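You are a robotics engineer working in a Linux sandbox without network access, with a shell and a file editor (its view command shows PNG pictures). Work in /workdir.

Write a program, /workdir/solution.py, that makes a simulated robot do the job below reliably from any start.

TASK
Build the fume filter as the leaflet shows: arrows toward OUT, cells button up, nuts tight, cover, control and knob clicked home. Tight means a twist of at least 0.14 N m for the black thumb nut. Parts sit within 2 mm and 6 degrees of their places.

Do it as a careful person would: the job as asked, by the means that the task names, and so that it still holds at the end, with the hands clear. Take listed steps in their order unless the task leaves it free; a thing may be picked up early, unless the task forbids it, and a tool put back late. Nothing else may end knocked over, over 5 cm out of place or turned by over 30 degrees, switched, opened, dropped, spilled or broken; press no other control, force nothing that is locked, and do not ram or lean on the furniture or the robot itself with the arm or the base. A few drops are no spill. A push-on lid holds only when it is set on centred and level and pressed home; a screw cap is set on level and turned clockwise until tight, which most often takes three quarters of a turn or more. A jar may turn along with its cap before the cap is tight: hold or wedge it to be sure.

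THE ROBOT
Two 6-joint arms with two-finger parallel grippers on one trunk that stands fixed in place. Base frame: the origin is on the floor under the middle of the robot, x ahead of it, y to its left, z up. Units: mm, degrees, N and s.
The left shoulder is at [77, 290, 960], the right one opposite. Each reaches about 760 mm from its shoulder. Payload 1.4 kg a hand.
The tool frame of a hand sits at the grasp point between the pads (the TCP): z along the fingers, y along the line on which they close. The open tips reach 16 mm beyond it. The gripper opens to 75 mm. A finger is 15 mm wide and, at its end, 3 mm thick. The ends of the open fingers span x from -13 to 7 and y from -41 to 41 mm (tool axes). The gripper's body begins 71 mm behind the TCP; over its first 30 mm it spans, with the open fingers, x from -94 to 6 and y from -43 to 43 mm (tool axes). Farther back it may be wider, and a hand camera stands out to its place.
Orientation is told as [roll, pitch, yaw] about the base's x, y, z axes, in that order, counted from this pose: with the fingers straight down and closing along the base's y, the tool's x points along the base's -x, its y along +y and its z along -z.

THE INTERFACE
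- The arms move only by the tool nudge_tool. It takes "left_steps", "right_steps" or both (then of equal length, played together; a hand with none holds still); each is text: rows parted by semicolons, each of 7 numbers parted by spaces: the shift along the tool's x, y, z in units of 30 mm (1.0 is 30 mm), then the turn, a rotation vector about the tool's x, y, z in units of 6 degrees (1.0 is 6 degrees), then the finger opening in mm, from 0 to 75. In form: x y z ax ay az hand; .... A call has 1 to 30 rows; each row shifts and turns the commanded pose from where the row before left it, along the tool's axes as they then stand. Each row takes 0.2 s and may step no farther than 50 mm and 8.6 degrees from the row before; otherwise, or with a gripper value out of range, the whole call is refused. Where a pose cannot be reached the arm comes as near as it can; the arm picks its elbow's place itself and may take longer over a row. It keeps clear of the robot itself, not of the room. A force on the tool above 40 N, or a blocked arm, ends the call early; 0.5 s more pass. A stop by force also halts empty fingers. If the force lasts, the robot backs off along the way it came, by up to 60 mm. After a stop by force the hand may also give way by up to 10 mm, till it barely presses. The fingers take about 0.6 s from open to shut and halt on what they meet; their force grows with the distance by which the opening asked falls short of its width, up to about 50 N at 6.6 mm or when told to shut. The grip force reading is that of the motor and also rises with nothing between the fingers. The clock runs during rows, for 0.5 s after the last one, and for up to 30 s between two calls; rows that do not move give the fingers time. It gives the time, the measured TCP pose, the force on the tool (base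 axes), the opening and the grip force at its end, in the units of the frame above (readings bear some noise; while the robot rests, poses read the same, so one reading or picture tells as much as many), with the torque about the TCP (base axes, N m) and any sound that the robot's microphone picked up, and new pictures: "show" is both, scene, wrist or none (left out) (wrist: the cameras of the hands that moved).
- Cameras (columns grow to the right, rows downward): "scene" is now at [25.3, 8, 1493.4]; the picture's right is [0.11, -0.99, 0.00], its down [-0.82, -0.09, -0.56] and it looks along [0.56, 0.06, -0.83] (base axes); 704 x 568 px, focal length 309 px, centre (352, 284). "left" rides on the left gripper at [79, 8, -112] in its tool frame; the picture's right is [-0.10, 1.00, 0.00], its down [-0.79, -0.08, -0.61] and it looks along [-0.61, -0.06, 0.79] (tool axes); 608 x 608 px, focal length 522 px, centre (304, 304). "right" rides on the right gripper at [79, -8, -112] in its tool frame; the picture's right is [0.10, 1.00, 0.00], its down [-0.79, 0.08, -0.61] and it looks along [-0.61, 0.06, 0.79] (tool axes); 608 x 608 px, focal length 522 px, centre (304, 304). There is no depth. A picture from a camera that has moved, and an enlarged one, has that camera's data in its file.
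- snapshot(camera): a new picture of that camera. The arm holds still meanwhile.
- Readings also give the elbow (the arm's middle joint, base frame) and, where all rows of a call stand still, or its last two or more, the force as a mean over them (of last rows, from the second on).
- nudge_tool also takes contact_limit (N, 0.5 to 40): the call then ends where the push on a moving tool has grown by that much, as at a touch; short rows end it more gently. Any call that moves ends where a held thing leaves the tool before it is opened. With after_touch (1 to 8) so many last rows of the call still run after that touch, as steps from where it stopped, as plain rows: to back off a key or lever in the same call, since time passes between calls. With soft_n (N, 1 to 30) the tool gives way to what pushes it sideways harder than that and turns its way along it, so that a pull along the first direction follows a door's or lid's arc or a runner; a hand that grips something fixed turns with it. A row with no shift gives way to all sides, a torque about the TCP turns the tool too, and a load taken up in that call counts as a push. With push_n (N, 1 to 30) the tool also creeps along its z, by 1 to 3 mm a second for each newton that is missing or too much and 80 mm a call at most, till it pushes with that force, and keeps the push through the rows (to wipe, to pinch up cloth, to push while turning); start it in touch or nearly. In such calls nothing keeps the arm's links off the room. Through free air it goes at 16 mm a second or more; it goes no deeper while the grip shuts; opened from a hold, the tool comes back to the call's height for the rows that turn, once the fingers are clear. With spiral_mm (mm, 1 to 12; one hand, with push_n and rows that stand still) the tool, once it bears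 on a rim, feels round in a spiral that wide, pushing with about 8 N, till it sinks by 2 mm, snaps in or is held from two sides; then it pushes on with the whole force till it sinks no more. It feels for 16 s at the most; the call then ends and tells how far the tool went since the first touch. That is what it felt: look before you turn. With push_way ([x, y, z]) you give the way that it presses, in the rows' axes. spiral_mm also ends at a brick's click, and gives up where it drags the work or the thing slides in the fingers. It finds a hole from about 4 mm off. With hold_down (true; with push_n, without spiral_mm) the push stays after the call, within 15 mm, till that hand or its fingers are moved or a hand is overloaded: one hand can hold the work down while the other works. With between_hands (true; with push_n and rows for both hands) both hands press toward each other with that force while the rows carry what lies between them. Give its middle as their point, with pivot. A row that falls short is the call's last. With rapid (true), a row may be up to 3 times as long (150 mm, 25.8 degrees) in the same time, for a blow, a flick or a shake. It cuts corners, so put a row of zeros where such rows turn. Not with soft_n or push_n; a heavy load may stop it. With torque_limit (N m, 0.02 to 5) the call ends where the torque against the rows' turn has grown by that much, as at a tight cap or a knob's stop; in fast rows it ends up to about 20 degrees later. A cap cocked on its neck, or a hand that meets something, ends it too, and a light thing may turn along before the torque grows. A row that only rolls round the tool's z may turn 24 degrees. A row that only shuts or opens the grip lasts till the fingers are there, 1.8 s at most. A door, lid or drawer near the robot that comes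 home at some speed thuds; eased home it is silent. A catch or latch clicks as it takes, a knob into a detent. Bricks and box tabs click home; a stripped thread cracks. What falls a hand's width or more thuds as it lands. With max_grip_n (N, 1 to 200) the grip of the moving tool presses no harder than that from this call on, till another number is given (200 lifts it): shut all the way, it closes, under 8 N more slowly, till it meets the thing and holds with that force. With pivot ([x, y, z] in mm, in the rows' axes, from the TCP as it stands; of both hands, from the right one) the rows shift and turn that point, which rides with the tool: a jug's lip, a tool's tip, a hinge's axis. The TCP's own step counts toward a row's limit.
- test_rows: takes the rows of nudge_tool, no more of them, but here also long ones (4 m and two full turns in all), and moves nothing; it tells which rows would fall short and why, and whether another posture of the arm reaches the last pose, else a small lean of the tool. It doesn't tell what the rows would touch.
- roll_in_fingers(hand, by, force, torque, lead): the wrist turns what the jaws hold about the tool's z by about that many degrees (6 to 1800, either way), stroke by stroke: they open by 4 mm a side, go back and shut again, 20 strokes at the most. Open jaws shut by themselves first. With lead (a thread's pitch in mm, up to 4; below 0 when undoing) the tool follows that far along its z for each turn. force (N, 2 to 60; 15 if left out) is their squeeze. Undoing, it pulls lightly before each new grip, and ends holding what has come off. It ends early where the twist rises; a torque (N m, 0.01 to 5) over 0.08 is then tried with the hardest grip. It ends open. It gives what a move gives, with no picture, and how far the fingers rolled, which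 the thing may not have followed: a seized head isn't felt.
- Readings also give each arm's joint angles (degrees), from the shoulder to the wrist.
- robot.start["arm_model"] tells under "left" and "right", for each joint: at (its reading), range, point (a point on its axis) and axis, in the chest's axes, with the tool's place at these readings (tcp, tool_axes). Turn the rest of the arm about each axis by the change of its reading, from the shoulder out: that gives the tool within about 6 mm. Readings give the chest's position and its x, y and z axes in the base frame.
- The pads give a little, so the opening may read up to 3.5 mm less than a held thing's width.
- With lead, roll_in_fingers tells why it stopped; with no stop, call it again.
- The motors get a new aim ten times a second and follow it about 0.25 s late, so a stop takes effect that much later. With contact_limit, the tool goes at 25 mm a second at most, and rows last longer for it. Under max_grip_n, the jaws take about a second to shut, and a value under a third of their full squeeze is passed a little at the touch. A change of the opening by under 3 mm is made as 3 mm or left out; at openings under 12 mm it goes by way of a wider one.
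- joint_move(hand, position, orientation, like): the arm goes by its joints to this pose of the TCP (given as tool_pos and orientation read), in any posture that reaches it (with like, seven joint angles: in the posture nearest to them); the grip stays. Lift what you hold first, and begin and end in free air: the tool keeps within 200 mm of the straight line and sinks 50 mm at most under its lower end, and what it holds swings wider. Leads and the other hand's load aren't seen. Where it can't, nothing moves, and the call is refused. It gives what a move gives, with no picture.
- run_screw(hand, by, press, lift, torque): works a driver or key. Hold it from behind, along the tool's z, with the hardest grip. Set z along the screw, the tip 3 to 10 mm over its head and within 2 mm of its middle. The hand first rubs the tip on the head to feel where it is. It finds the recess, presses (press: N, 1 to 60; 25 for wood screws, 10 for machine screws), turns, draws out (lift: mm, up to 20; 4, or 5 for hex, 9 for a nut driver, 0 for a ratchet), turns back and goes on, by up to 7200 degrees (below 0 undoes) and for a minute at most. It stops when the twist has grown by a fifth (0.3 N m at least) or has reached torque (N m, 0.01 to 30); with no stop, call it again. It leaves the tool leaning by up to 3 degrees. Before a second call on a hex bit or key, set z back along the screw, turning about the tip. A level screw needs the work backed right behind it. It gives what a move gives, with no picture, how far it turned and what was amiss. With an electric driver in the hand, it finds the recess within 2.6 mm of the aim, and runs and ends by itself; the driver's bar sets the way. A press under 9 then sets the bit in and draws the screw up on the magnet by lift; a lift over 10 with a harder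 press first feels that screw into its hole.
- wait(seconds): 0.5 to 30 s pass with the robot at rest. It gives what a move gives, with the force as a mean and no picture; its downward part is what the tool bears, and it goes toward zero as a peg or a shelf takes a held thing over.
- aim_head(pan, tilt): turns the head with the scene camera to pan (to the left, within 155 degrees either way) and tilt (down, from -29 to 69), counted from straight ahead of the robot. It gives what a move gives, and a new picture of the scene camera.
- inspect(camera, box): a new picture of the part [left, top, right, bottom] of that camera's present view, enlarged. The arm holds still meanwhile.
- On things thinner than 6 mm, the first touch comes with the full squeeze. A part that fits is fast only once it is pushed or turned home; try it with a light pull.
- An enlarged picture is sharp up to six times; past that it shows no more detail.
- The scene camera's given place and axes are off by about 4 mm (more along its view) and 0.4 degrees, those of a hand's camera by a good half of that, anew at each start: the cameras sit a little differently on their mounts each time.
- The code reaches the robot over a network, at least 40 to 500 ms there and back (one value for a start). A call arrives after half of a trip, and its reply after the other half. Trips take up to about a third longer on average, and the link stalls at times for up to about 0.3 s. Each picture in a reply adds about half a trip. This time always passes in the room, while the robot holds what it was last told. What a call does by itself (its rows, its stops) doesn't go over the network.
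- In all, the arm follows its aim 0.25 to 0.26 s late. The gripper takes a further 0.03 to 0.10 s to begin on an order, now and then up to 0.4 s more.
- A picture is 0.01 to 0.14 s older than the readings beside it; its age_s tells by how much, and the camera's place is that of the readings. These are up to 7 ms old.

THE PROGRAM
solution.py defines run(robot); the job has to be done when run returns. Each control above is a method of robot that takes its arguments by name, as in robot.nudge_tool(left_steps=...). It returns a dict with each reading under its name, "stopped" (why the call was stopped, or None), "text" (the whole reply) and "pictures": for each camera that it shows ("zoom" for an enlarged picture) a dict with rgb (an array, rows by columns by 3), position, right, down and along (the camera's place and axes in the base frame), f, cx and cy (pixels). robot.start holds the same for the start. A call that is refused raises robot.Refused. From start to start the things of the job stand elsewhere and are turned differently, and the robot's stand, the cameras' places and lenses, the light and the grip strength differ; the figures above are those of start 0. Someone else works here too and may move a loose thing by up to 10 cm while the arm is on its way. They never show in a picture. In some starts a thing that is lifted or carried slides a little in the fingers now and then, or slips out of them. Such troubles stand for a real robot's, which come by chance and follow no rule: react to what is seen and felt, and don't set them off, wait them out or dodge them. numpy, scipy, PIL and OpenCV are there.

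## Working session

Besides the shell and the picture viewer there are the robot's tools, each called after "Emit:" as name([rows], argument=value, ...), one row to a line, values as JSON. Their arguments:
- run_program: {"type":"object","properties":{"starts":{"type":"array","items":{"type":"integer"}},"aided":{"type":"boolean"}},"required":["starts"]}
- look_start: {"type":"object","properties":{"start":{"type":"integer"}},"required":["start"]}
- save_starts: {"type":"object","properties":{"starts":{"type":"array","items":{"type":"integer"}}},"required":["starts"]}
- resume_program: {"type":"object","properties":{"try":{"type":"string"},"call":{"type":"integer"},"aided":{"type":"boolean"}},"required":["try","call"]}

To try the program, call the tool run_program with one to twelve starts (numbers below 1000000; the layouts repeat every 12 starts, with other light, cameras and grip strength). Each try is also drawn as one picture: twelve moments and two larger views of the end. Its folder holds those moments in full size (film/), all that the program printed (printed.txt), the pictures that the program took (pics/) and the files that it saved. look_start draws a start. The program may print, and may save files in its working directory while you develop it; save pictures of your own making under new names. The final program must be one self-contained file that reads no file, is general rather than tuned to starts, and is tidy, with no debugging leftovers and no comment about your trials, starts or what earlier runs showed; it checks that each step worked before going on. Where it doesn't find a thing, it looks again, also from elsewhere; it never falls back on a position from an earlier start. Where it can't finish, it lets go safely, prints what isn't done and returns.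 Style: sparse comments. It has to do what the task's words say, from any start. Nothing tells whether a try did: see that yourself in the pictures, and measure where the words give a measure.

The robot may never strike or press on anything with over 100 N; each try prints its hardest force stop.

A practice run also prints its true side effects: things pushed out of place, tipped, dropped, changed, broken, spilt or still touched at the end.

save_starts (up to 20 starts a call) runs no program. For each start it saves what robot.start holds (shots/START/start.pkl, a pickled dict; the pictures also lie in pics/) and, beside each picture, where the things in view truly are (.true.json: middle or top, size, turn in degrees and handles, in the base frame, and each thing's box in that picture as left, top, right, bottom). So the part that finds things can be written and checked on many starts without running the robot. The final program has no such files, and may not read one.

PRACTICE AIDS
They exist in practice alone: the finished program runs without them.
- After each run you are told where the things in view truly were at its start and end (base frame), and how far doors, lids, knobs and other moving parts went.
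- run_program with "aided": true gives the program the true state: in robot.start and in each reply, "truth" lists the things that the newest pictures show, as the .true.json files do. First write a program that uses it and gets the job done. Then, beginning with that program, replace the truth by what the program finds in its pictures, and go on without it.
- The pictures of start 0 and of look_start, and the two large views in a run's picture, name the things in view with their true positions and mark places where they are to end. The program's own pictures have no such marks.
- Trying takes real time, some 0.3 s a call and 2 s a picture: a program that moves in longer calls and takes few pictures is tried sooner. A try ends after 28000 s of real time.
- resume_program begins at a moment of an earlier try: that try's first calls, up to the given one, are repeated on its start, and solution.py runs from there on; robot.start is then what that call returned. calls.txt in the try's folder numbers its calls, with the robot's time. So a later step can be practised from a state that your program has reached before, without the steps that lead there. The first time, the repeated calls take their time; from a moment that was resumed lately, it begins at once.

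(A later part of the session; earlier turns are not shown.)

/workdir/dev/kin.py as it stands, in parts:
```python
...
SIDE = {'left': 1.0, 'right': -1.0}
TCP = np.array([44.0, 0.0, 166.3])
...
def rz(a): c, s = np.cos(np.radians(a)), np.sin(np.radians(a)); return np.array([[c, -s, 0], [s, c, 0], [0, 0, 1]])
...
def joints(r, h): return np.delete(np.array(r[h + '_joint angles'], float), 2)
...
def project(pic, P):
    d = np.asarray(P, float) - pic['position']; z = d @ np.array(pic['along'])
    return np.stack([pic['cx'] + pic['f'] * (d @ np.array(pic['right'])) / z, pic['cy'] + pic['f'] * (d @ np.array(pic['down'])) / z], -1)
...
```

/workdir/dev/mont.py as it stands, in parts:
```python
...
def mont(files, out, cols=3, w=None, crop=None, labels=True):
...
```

Emit:
run_program(starts=[8], aided=true)

```text
start 8: the program ran to its end; ended at 80 s after 58 calls; force stops 0; side effects: none; picture: runs/008_start8/film.png
truly, at the start (base frame, mm): filter base middle [502.0, 67.0, 780.0], turned -98.0 degrees; filter grille middle [362.0, 351.0, 765.0], turned -51.0 degrees; dust filter middle [332.0, 238.0, 765.0], turned -62.0 degrees; pleated filter middle [605.0, 395.0, 765.0], turned -79.0 degrees; carbon cartridge middle [505.0, 213.0, 765.0], turned -87.0 degrees; carbon cartridge middle [533.0, 293.0, 765.0], turned -78.0 degrees; filter fan middle [614.0, 251.0, 765.0], turned -101.0 degrees; filter grille middle [572.0, 209.0, 765.0], turned -77.0 degrees; filter hood middle [606.0, -205.0, 764.0], turned -94.0 degrees; damper ring middle [526.0, -82.0, 744.0], turned -90.0 degrees; battery cell middle [317.0, 124.0, 758.0], turned -82.0 degrees; damper ring middle [433.0, -47.0, 744.0], turned -118.0 degrees; battery cell middle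 [405.0, 212.0, 758.0], turned -67.0 degrees; black thumb nut middle [514.0, -193.0, 747.0], turned -96.0 degrees; black thumb nut middle [473.0, -312.0, 747.0], turned -67.0 degrees; cell cover middle [340.0, -194.0, 752.0], turned -84.0 degrees
truly, at the end (base frame, mm): filter base middle [502.0, 67.0, 780.0], turned -98.0 degrees; dust filter middle [332.0, 238.0, 765.0], turned -62.0 degrees; pleated filter middle [605.0, 395.0, 765.0], turned -79.0 degrees; filter fan middle [614.0, 251.0, 765.0], turned -101.0 degrees; filter grille middle [572.0, 209.0, 765.0], turned -77.0 degrees; filter hood middle [606.0, -205.0, 764.0], turned -94.0 degrees; damper ring middle [526.0, -82.0, 744.0], turned -90.0 degrees; battery cell middle [317.0, 124.0, 758.0], turned -82.0 degrees; damper ring middle [433.0, -47.0, 744.0], turned -118.0 degrees; battery cell middle [405.0, 212.0, 758.0], turned -67.0 degrees; black thumb nut middle [514.0, -193.0, 747.0], turned -96.0 degrees; black thumb nut middle [473.0, -312.0, 747.0], turned -67.0 degrees; cell cover middle [340.0, -194.0, 752.0], turned -84.0 degrees; speed control middle [418.0, -172.0, 755.0], turned -116.0 degrees; speed knob middle [339.0, 50.0, 747.0], turned -57.0 degrees; leaflet middle [811.0, -3.0, 873.0], turned -81.0 degrees
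```

```bash
cd /workdir; python3 - <<'EOF'
import sys; sys.path.insert(0,'/workdir/dev')
from kin import *; from mont import *
L=pickle.load(open('/workdir/runs/008_start8/log.pkl','rb'))
P=[(i,k,p) for i,l in enumerate(L) for k,p in l[2]['pictures'].items()]
print([(i,k) for i,k,p in P]); print([l[2]['stopped'] for l in L if l[2]['stopped']])
mont([p['rgb'] for i,k,p in P if k in SIDE and i>0][:14],'/tmp/m1.png',5,340)
mont([p['rgb'] for i,k,p in P if k=='zoom'][-6:],'/tmp/m2.png',3,560)
EOF
```

```text
[(0, 'scene'), (0, 'right'), (0, 'left'), (2, 'left'), (3, 'zoom'), (4, 'zoom'), (5, 'left'), (6, 'zoom'), (7, 'zoom'), (8, 'left'), (9, 'zoom'), (10, 'zoom'), (11, 'left'), (12, 'zoom'), (13, 'zoom'), (14, 'left'), (15, 'zoom'), (16, 'zoom'), (17, 'left'), (18, 'zoom'), (19, 'zoom'), (20, 'left'), (21, 'zoom'), (22, 'zoom'), (24, 'right'), (25, 'zoom'), (26, 'zoom'), (27, 'right'), (28, 'zoom'), (29, 'zoom'), (30, 'right'), (31, 'zoom'), (32, 'zoom'), (33, 'right'), (34, 'zoom'), (35, 'zoom'), (36, 'right'), (37, 'zoom'), (38, 'zoom'), (39, 'right'), (40, 'zoom'), (41, 'zoom'), (42, 'right'), (43, 'zoom'), (44, 'zoom'), (46, 'scene'), (47, 'left'), (48, 'zoom'), (49, 'left'), (50, 'zoom'), (51, 'left'), (52, 'zoom'), (53, 'left'), (54, 'zoom'), (55, 'left'), (56, 'zoom'), (57, 'left'), (58, 'zoom')]
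['stopped in row 10 (right hand): the arm was blocked (hand on something outside); the commanded pose is now the measured one']
```

View /tmp/m1.png

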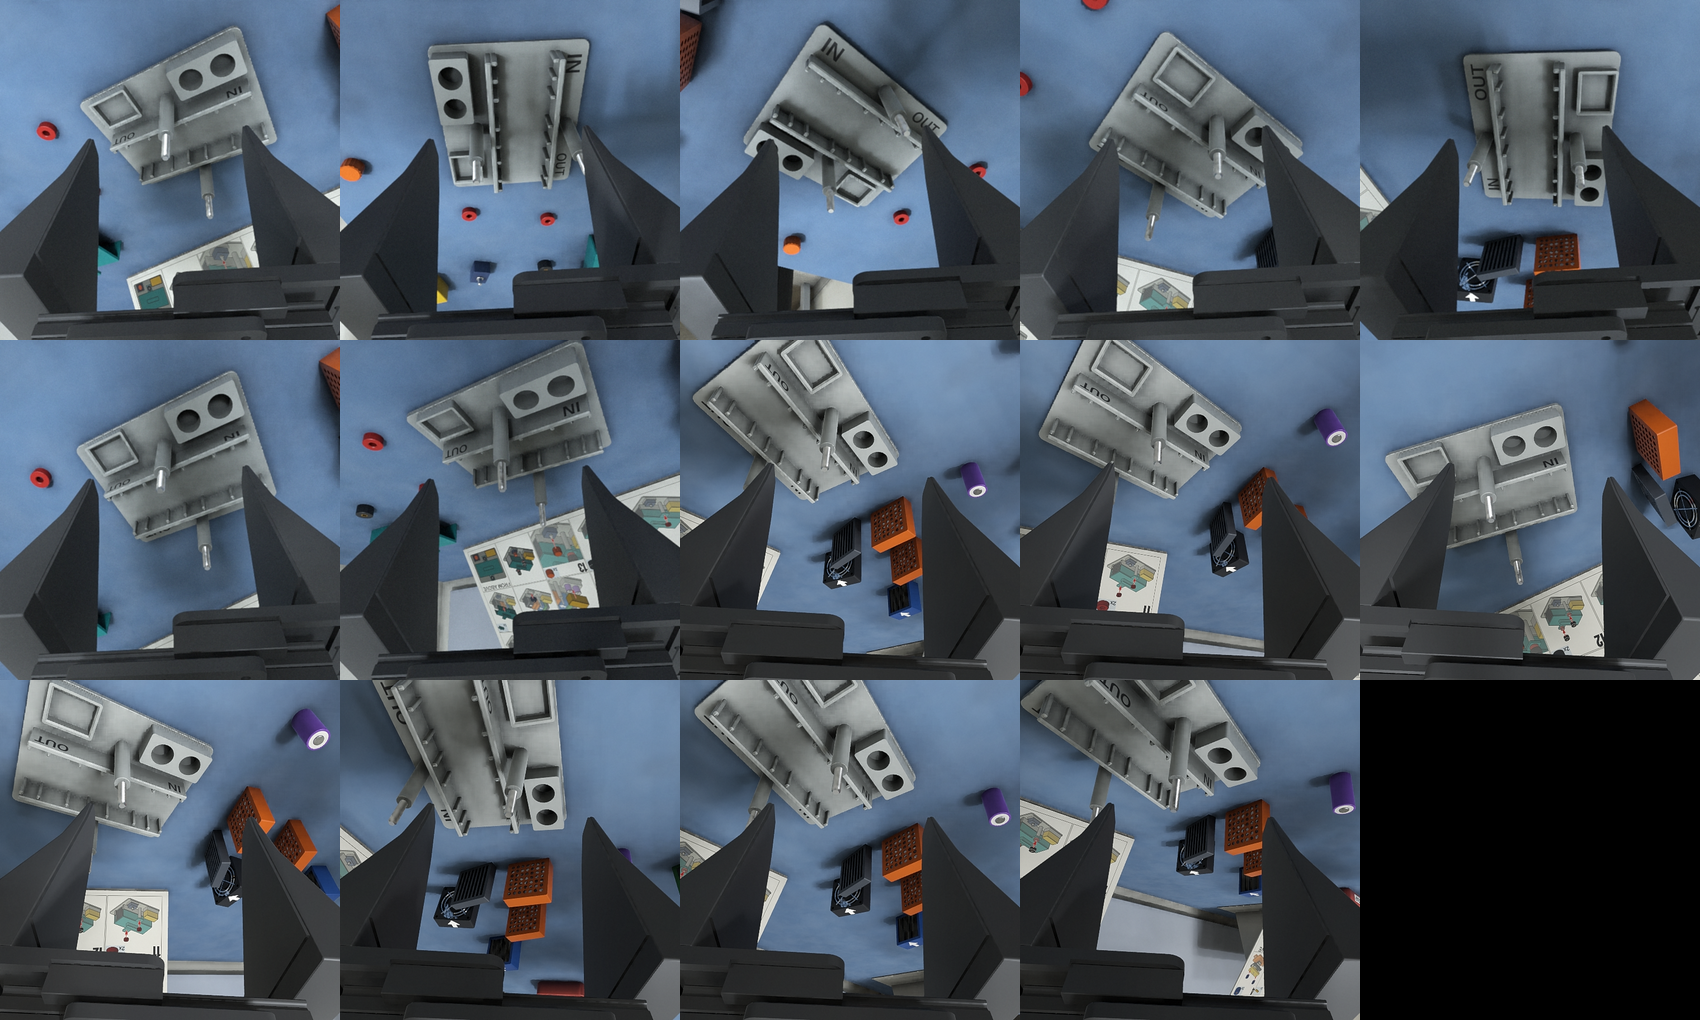

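View /tmp/m2.png

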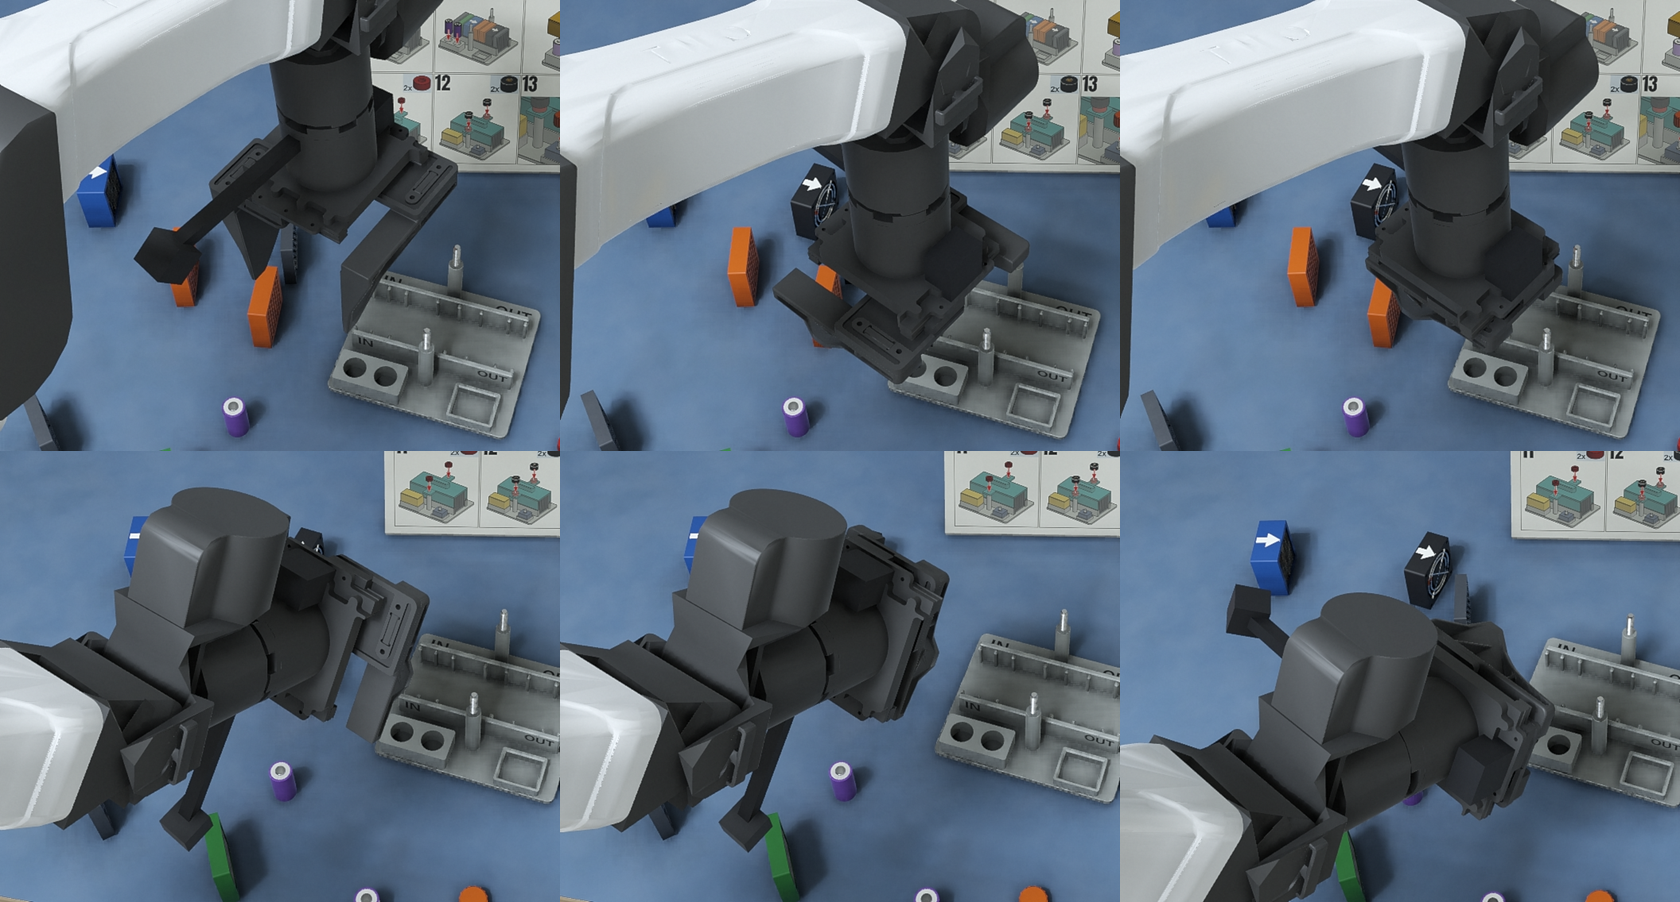

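```bash
cd /workdir; python3 - <<'EOF'
import sys; sys.path.insert(0,'/workdir/dev')
from kin import *; from mont import *
np.set_printoptions(precision=1,suppress=True)
L=pickle.load(open('/workdir/runs/008_start8/log.pkl','rb'))
for i,l in enumerate(L):
    if l[0]=='nudge_tool':
        h,q=l[3]; print(i,h,q,joints(l[2],h)-q,l[2][h+'_tool_pos'],l[2][h+'_wrist_force'],len(l[1][h+'_steps'].split(';')),l[2]['time_s'],l[2]['stopped'] or '')
P=[p for i,l in enumerate(L) for k,p in l[2]['pictures'].items() if k=='zoom']
mont([P[i]['rgb'] for i in (0,1,2,3,8,9)],'/tmp/m1.png',3,608)
EOF
```

```text
1 right [-36.   15.8  91.1  73.1  90.   -6. ] [ 4.1 -0.8  0.   1.1 -2.4  0.4] [312.0, -453.5, 964.7] [0.0, -0.1, 0.0] 10 3.0 stopped in row 10 (right hand): the arm was blocked (hand on something outside); the commanded pose is now the measured one
2 left [27.8 38.2 78.9 52.9 90.   0. ] [ 0.1 -0.8  0.3  0.8 -0.4 -0.4] [433.6, 101.5, 869.0] [-5.0, 2.2, -0.3] 17 7.0 
5 left [ 25.7  47.7  63.2  64.1  89.4 -66.4] [ 0.1 -1.3  0.7 -0.3  0.2  0.4] [498.8, 131.2, 872.3] [-7.2, 2.8, -1.7] 12 10.4 
8 left [  25.7   52.2   55.7   67.1   89.4 -116.8] [ 0.1 -0.9  0.2 -0.1  0.1  0.5] [545.9, 107.6, 872.7] [-7.5, 4.3, -0.3] 10 13.5 
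11 left [29.9 47.7 63.2 64.1 90.6 66.4] [-0.4  1.8 -0.8  0.6 -0.5 -0.3] [446.5, 35.4, 854.8] [5.8, -2.0, -0.4] 26 19.8 
14 left [ 29.8  52.2  55.7  67.1  90.6 116.8] [-0.3 -1.2  0.9 -0.5 -0.5 -0.8] [493.8, 9.7, 872.1] [-5.1, 3.5, -0.6] 10 22.9 
17 left [27.8 56.8 47.1 78.  90.  -0. ] [ 0.1 -1.1  0.4 -0.1  0.1  0.6] [450.3, 93.2, 871.5] [-9.0, 4.3, -2.1] 18 27.5 
20 left [ 27.8  18.8 112.   19.2  90.   -0. ] [ 0.2  1.1 -0.4  0.7  0.3  0.5] [421.4, 108.1, 858.8] [3.6, -2.0, -0.5] 7 30.0 
23 left [-36.   15.8  91.1  73.1  90.   -6. ] [ 0.6  1.   1.2 -1.3  0.5  1.1] [301.4, 477.9, 950.1] [-0.1, 0.8, -2.6] 12 33.4 
24 right [39.7 61.8 36.5 71.8 90.  -0. ] [  3.8   4.3 -13.9   7.1  -1.    0.2] [430.6, 55.8, 888.2] [-2.4, -2.9, -0.1] 21 38.3 
27 right [41.7 64.4 32.3 72.3 91.1 65.7] [  2.1   3.7 -15.    8.7  -1.9 -45.9] [424.1, 72.8, 894.7] [-2.3, -3.5, 0.7] 11 39.9 
30 right [ 41.9  63.   37.4  65.7  91.5 116.1] [  1.9   2.8  -8.5   6.5  -2.8 -44.9] [425.2, 113.6, 871.2] [5.9, 5.7, 0.5] 10 43.0 
33 right [ 37.7  64.4  32.3  72.3  88.9 -65.7] [  5.8   3.7 -12.8   4.9  -0.3  95.8] [428.7, 86.4, 887.9] [-2.9, -2.7, 0.6] 26 45.2 
36 right [  37.5   63.    37.4   65.7   88.5 -116.1] [  6.1   5.3 -14.3   9.2   2.2  94.9] [455.4, 51.3, 868.4] [2.7, 1.8, 0.1] 10 48.3 
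39 right [39.7 61.8 36.5 71.8 90.  -0. ] [  3.9   8.2 -19.8   6.1   0.6   0.2] [445.8, 64.5, 880.9] [-1.9, -1.7, 0.9] 18 50.1 
42 right [39.7 33.8 89.5 26.7 90.  -0. ] [ 3.9  3.5 -4.2 -1.7  0.7  0.9] [430.5, 50.8, 861.9] [3.9, 3.8, -0.8] 6 52.4 
45 right [-36.   15.8  91.1  73.1  90.   -6. ] [ 4.7  0.   6.3 -8.  -3.6  2.4] [323.6, -451.3, 931.0] [4.5, -1.4, 0.4] 17 56.8 
47 left [22.6 37.8 65.6 76.6 90.  -0. ] [ 0.2 -1.   1.4 -1.1  0.  -0.3] [419.1, 149.6, 930.3] [-4.6, 2.0, -0.6] 15 61.8 
49 left [ 29.1  26.2  83.6  70.2  90.  -90. ] [-0.3  1.4 -0.5  0.4  0.   0.6] [420.2, 152.1, 923.2] [5.2, -2.3, 0.7] 17 66.0 
51 left [ 29.1  26.2  83.6  70.2  90.  -90. ] [-0.3  1.3 -0.5  0.2  0.   0.7] [420.6, 151.7, 924.0] [5.0, -2.9, 1.0] 5 68.3 
53 left [ 22.6  -6.5 142.3 -15.9  90.    0. ] [ 0.3  1.  -0.9  1.1  0.2 -0.4] [420.5, 148.4, 926.4] [4.2, -2.8, 0.2] 19 73.0 
55 left [ 22.6  -6.5 142.3 -15.9  90.    0. ] [ 0.3  0.9 -0.6  0.9  0.2 -0.3] [420.0, 148.9, 926.4] [2.9, -2.6, -1.4] 5 75.2 
57 left [ 29.5  -5.2 152.2 -27.   91.1 -89.4] [ 0.2 -0.4 -0.9  0.9  0.2  0.7] [421.8, 148.5, 935.3] [0.8, 0.8, 3.1] 16 79.3 
```

View /tmp/m1.png

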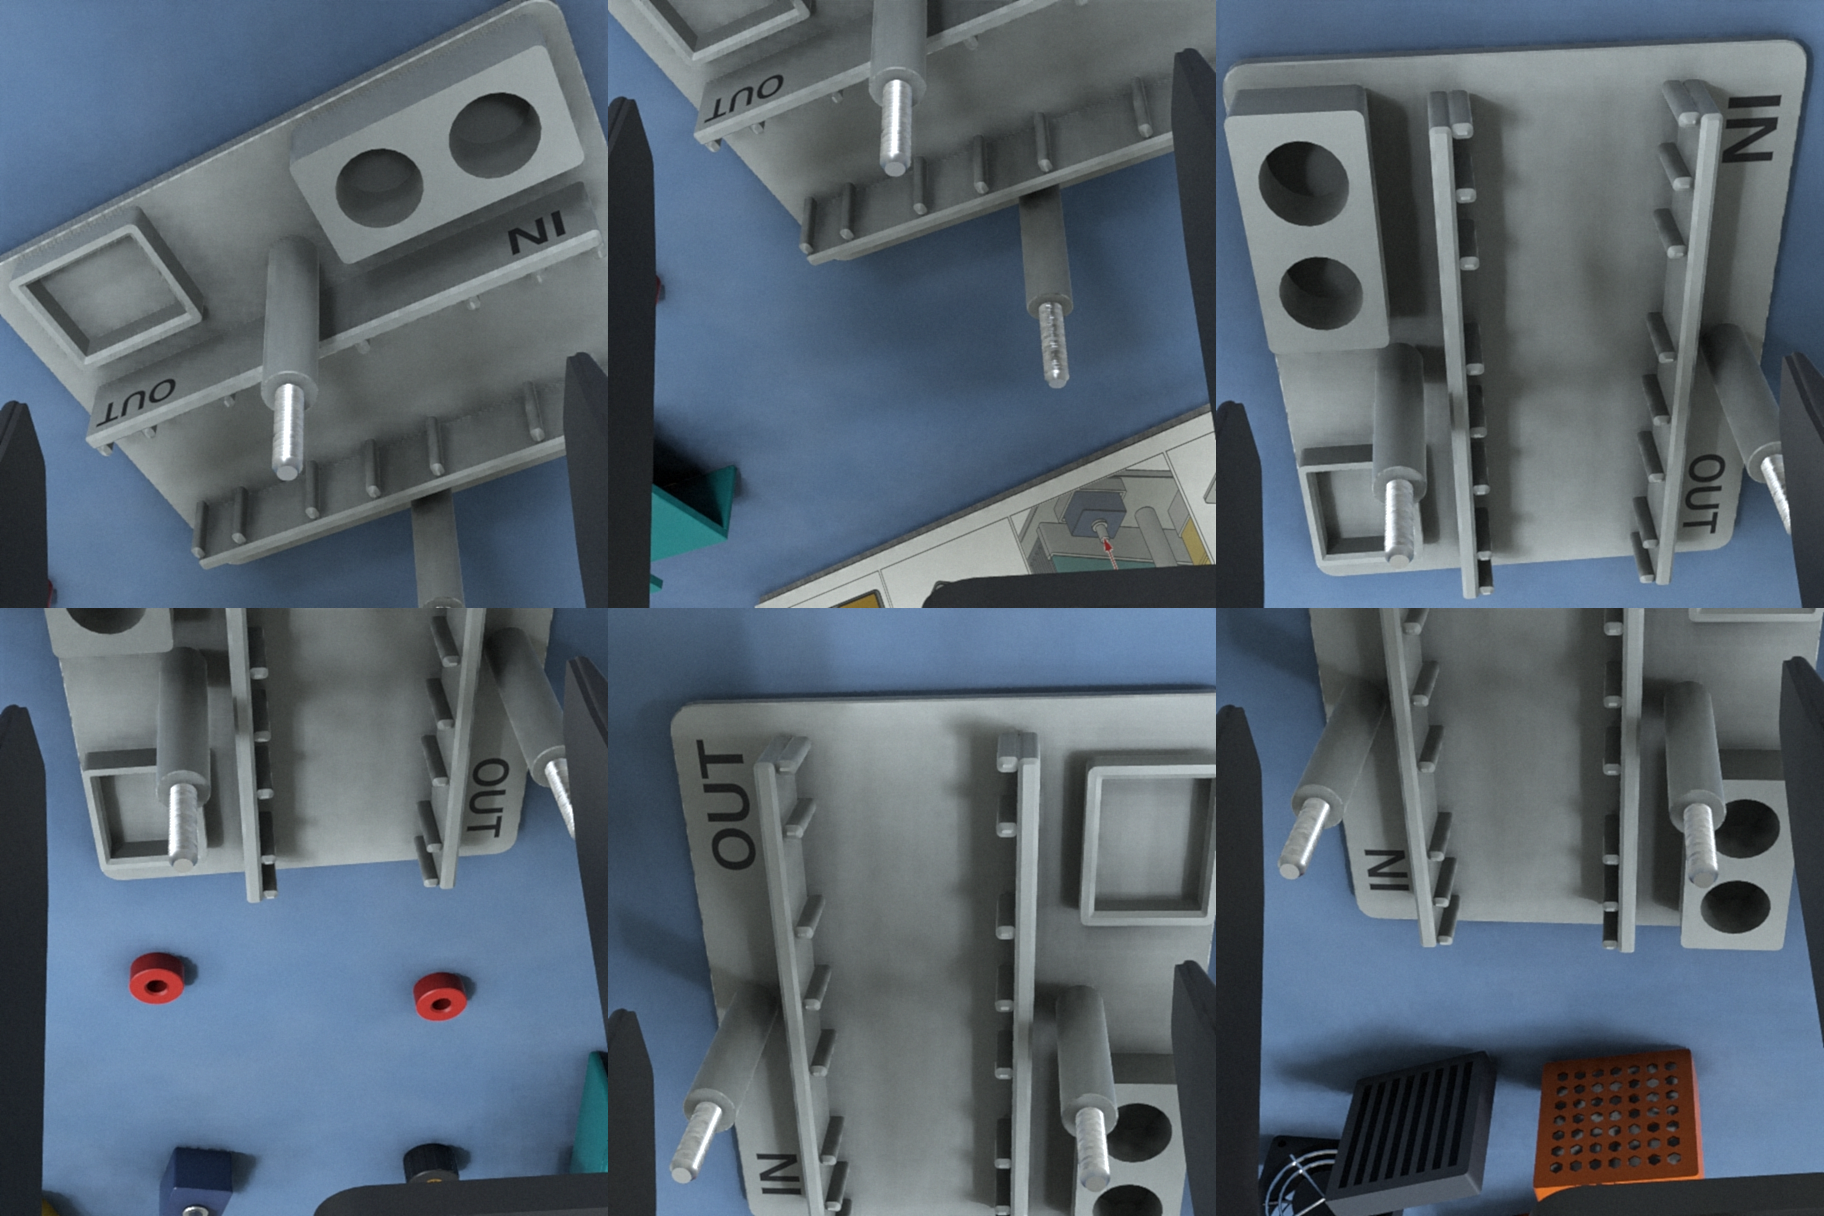

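```bash
cd /workdir; python3 - <<'EOF'
import sys; sys.path.insert(0,'/workdir/dev')
from kin import *; from mont import *
import glob
L=pickle.load(open('/workdir/runs/008_start8/log.pkl','rb'))
print(L[0][2]['text']); print(L[1][1]); print(L[1][2]['text']); print([l for l in L[27][2]['text'].split('\n') if 'reach' in l])
fs=sorted(glob.glob('runs/008_start8/film/*.png')); print(fs)
mont(fs[:2]+[L[0][2]['pictures']['scene']['rgb']],'/tmp/m1.png',3,600)
EOF
```

```text
time_s: 0.0
left_tool_pos: [254.3, 476.9, 1022.9]
left_orientation: [0.2, 0.0, 0.5]
left_wrist_force: [-0.3, -0.4, -0.5]
left_ft_torque: [0.01, 0.0, 0.04]
left_opening: 74.9
left_gripper_force: 0.0
left_joint angles: [-36.6, 6.0, 0.0, 88.4, 85.4, 90.1, -36.1]
left_elbow: [98.0, 328.0, 1223.0]
right_tool_pos: [309.8, -121.7, 973.4]
right_orientation: [0.0, -0.1, 0.8]
right_wrist_force: [0.6, 0.2, 0.4]
right_ft_torque: [-0.01, -0.02, -0.02]
right_opening: 74.9
right_gripper_force: 0.0
right_joint angles: [31.4, 15.7, 0.0, 88.2, 76.0, 90.1, 30.6]
right_elbow: [138.0, -252.0, 1214.1]
chest position: [0.1, 0.0, 960.1]
chest axes: [[1.0, 0.0, 0.0], [0.0, 1.0, 0.0], [0.0, 0.0, 1.0]]
head pan, tilt: [1.6, 54.8]
{'right_steps': '-0.61724 -1.11919 0.04576 0.00181 0.00172 0.51333 74.90000; -0.53945 -1.15605 0.04564 0.00150 0.00182 0.51333 74.90000; -0.45946 -1.18784 0.04552 0.00119 0.00188 0.51333 74.90000; -0.37759 -1.21443 0.04540 0.00087 0.00190 0.51333 74.90000; -0.29418 -1.23571 0.04528 0.00056 0.00190 0.51333 74.90000; -0.20959 -1.25158 0.04518 0.00026 0.00187 0.51333 74.90000; -0.12416 -1.26200 0.04507 -0.00004 0.00180 0.51333 74.90000; -0.03824 -1.26690 0.04497 -0.00033 0.00170 0.51333 74.90000; 0.04780 -1.26628 0.04487 -0.00061 0.00158 0.51333 74.90000; 0.13361 -1.26013 0.04477 -0.00087 0.00142 0.51333 74.90000'}
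time_s: 3.0
left_tool_pos: [254.4, 476.8, 1022.9]
left_orientation: [0.2, 0.0, 0.5]
left_wrist_force: [-0.6, -0.2, -0.2]
left_ft_torque: [0.01, 0.0, 0.01]
left_opening: 74.9
left_gripper_force: 0.2
left_joint angles: [-36.6, 6.0, 0.0, 88.4, 85.4, 90.1, -36.1]
left_elbow: [98.0, 328.0, 1223.0]
right_tool_pos: [312.0, -453.5, 964.7]
right_orientation: [2.5, 0.1, -26.3]
right_wrist_force: [0.0, -0.1, 0.0]
right_ft_torque: [0.0, -0.03, 0.01]
right_opening: 74.9
right_gripper_force: 0.2
right_joint angles: [-31.9, 15.0, 0.0, 91.1, 74.2, 87.6, -5.6]
right_elbow: [135.2, -346.9, 1215.1]
right joints allow a turn about the tool's z of: [130.0, -110.0]
the right forearm leant on something, up to 12 N
chest position: [0.1, 0.0, 960.1]
chest axes: [[1.0, -0.0001, 0.0], [0.0001, 1.0, 0.0], [0.0, 0.0, 1.0]]
head pan, tilt: [1.6, 54.8]
stops so far: 1
stopped in row 10 (right hand): the arm was blocked (hand on something outside); the commanded pose is now the measured one
["right hand out of reach, approached as far as the arm can: row 3 (row 3: the arm can't take that pose from this posture; short by 5.0 mm and 4.0 degrees)"]
['runs/008_start8/film/00_0s.png', 'runs/008_start8/film/01_7s.png', 'runs/008_start8/film/02_20s.png', 'runs/008_start8/film/03_28s.png', 'runs/008_start8/film/04_33s.png', 'runs/008_start8/film/05_38s.png', 'runs/008_start8/film/06_50s.png', 'runs/008_start8/film/07_57s.png', 'runs/008_start8/film/08_58s.png', 'runs/008_start8/film/09_66s.png', 'runs/008_start8/film/10_79s.png', 'runs/008_start8/film/11_80s.png']
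```

View /tmp/m1.png

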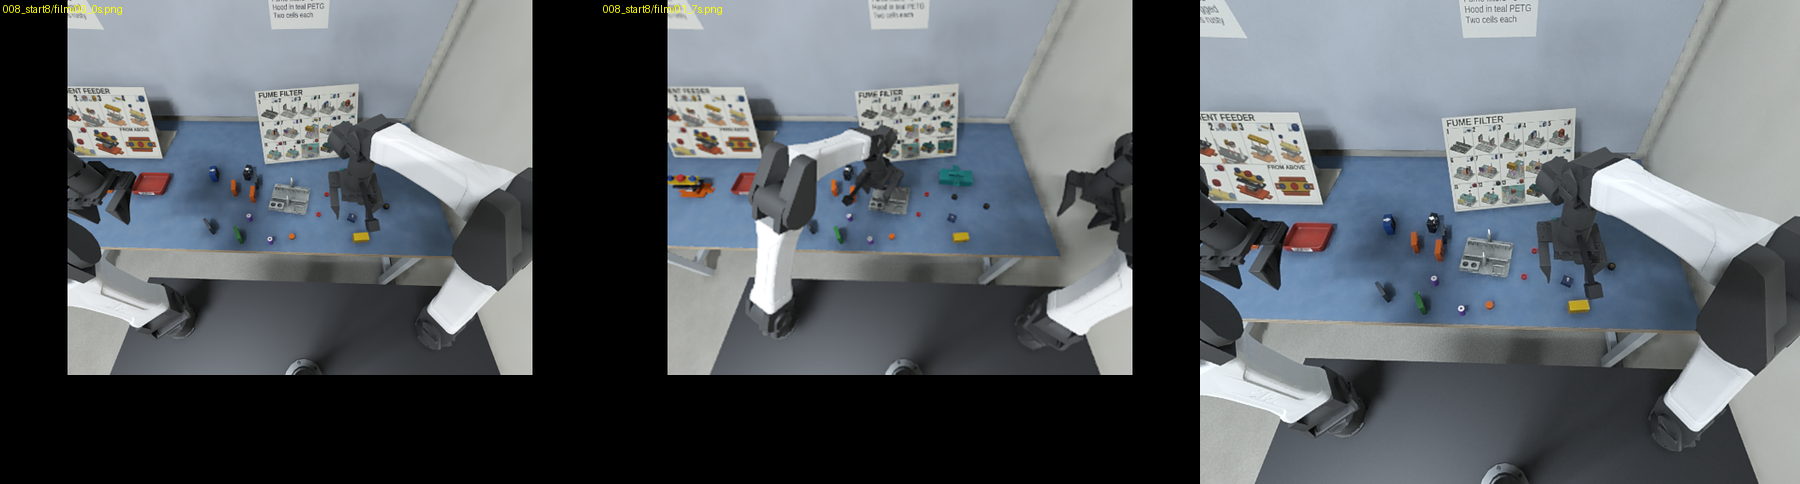

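```bash
cd /workdir
python3 - <<'EOF'
import sys; sys.path.insert(0,'/workdir/dev')
from kin import *
import cv2
from scipy.optimize import least_squares
np.set_printoptions(precision=1,suppress=True)
pic=json.load(open('runs/003_start0/pics/004_zoom.json'))
def W(P,x): return np.asarray(P,float)@rz(x[2]).T+[x[0],x[1],740]
C=np.array([[-75,63,4],[75,63,4],[75,-63,4],[-75,-63,4]]);U=np.array([[179,245],[450,162],[554,346],[266,450]])
x=least_squares(lambda x:(project(pic,W(C,x))-U).ravel(),[560,-7,-68]);print(x.x,x.fun);x=x.x
def bp(u,v,z):
    d=np.array(pic['along'])+np.array(pic['right'])*(u-pic['cx'])/pic['f']+np.array(pic['down'])*(v-pic['cy'])/pic['f']
    P=pic['position']+d*(740+z-pic['position'][2])/d[2]; return rz(-x[2])@(P-[x[0],x[1],740])
def vert(a,b):
    p=bp(*a,4);z=least_squares(lambda z:project(pic,W([p[0],p[1],z[0]],x))-b,[20]);return p,z.x,z.fun
print('post near',vert((386,345),(388,287)),vert((386,345),(388,258)))
print('post far',bp(321,126,80),bp(322,157,58),bp(388,258,80))
print('wall near L',vert((249,369),(243,340)),'R',vert((502,284),(504,260)))
print('wall far',bp(205,253,24),bp(456,174,24))
print('holder',vert((275,434),(271,415)),[bp(*p,20) for p in((250,373),(361,339),(384,381),(271,416),(290,389),(342,372))])
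print('socket',[bp(*p,12) for p in((434,320),(503,297),(529,342),(458,366))])
print('ribs',[bp(*p,24) for p in((210,262),(238,253),(268,243),(321,227),(355,216),(389,205),(433,191),(458,183))])
im=cv2.imread('runs/003_start0/pics/004_zoom.png')[110:460,170:570]
cv2.imwrite('/tmp/a.png',cv2.resize(im,None,fx=3,fy=3,interpolation=cv2.INTER_CUBIC))
EOF
```

```text
[564.4 -12.6 -68.1] [ 0.1  1.6 -0.9 -0.6  0.9  1.5 -0.1 -2.3]
post near (array([ -0.7, -31.1,   4. ]), array([52.6]), array([0.1, 0. ])) (array([ -0.7, -31.1,   4. ]), array([75.4]), array([1.2, 0. ]))
post far [-2.  50.6 80. ] [-2.1 49.4 58. ] [ -2.6 -33.9  80. ]
wall near L (array([-67.4, -19.2,   4. ]), array([29.2]), array([ 4. , -0.3])) R (array([ 67.2, -19.1,   4. ]), array([24.2]), array([0.8, 0.1]))
wall far [-68.   39.9  24. ] [67.3 39.5 24. ]
holder (array([-68.5, -57.7,   4. ]), array([21.]), array([ 3. , -0.1])) [array([-70.7, -31.4,  20. ]), array([-14.9, -33.2,  20. ]), array([-13.9, -59. ,  20. ]), array([-69.8, -57.1,  20. ]), array([-56.4, -46.7,  20. ]), array([-30.3, -47. ,  20. ])]
socket [array([ 24.4, -31.2,  12. ]), array([ 61.4, -31.4,  12. ]), array([ 61.8, -60. ,  12. ]), array([ 24.4, -59.8,  12. ])]
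ribs [array([-67.6,  33.8,  24. ]), array([-52.9,  33.9,  24. ]), array([-37.1,  34.1,  24. ]), array([-9.1, 33.6, 24. ]), array([ 9.3, 33.7, 24. ]), array([27.8, 33.8, 24. ]), array([52. , 33.8, 24. ]), array([65.9, 33.8, 24. ])]
```

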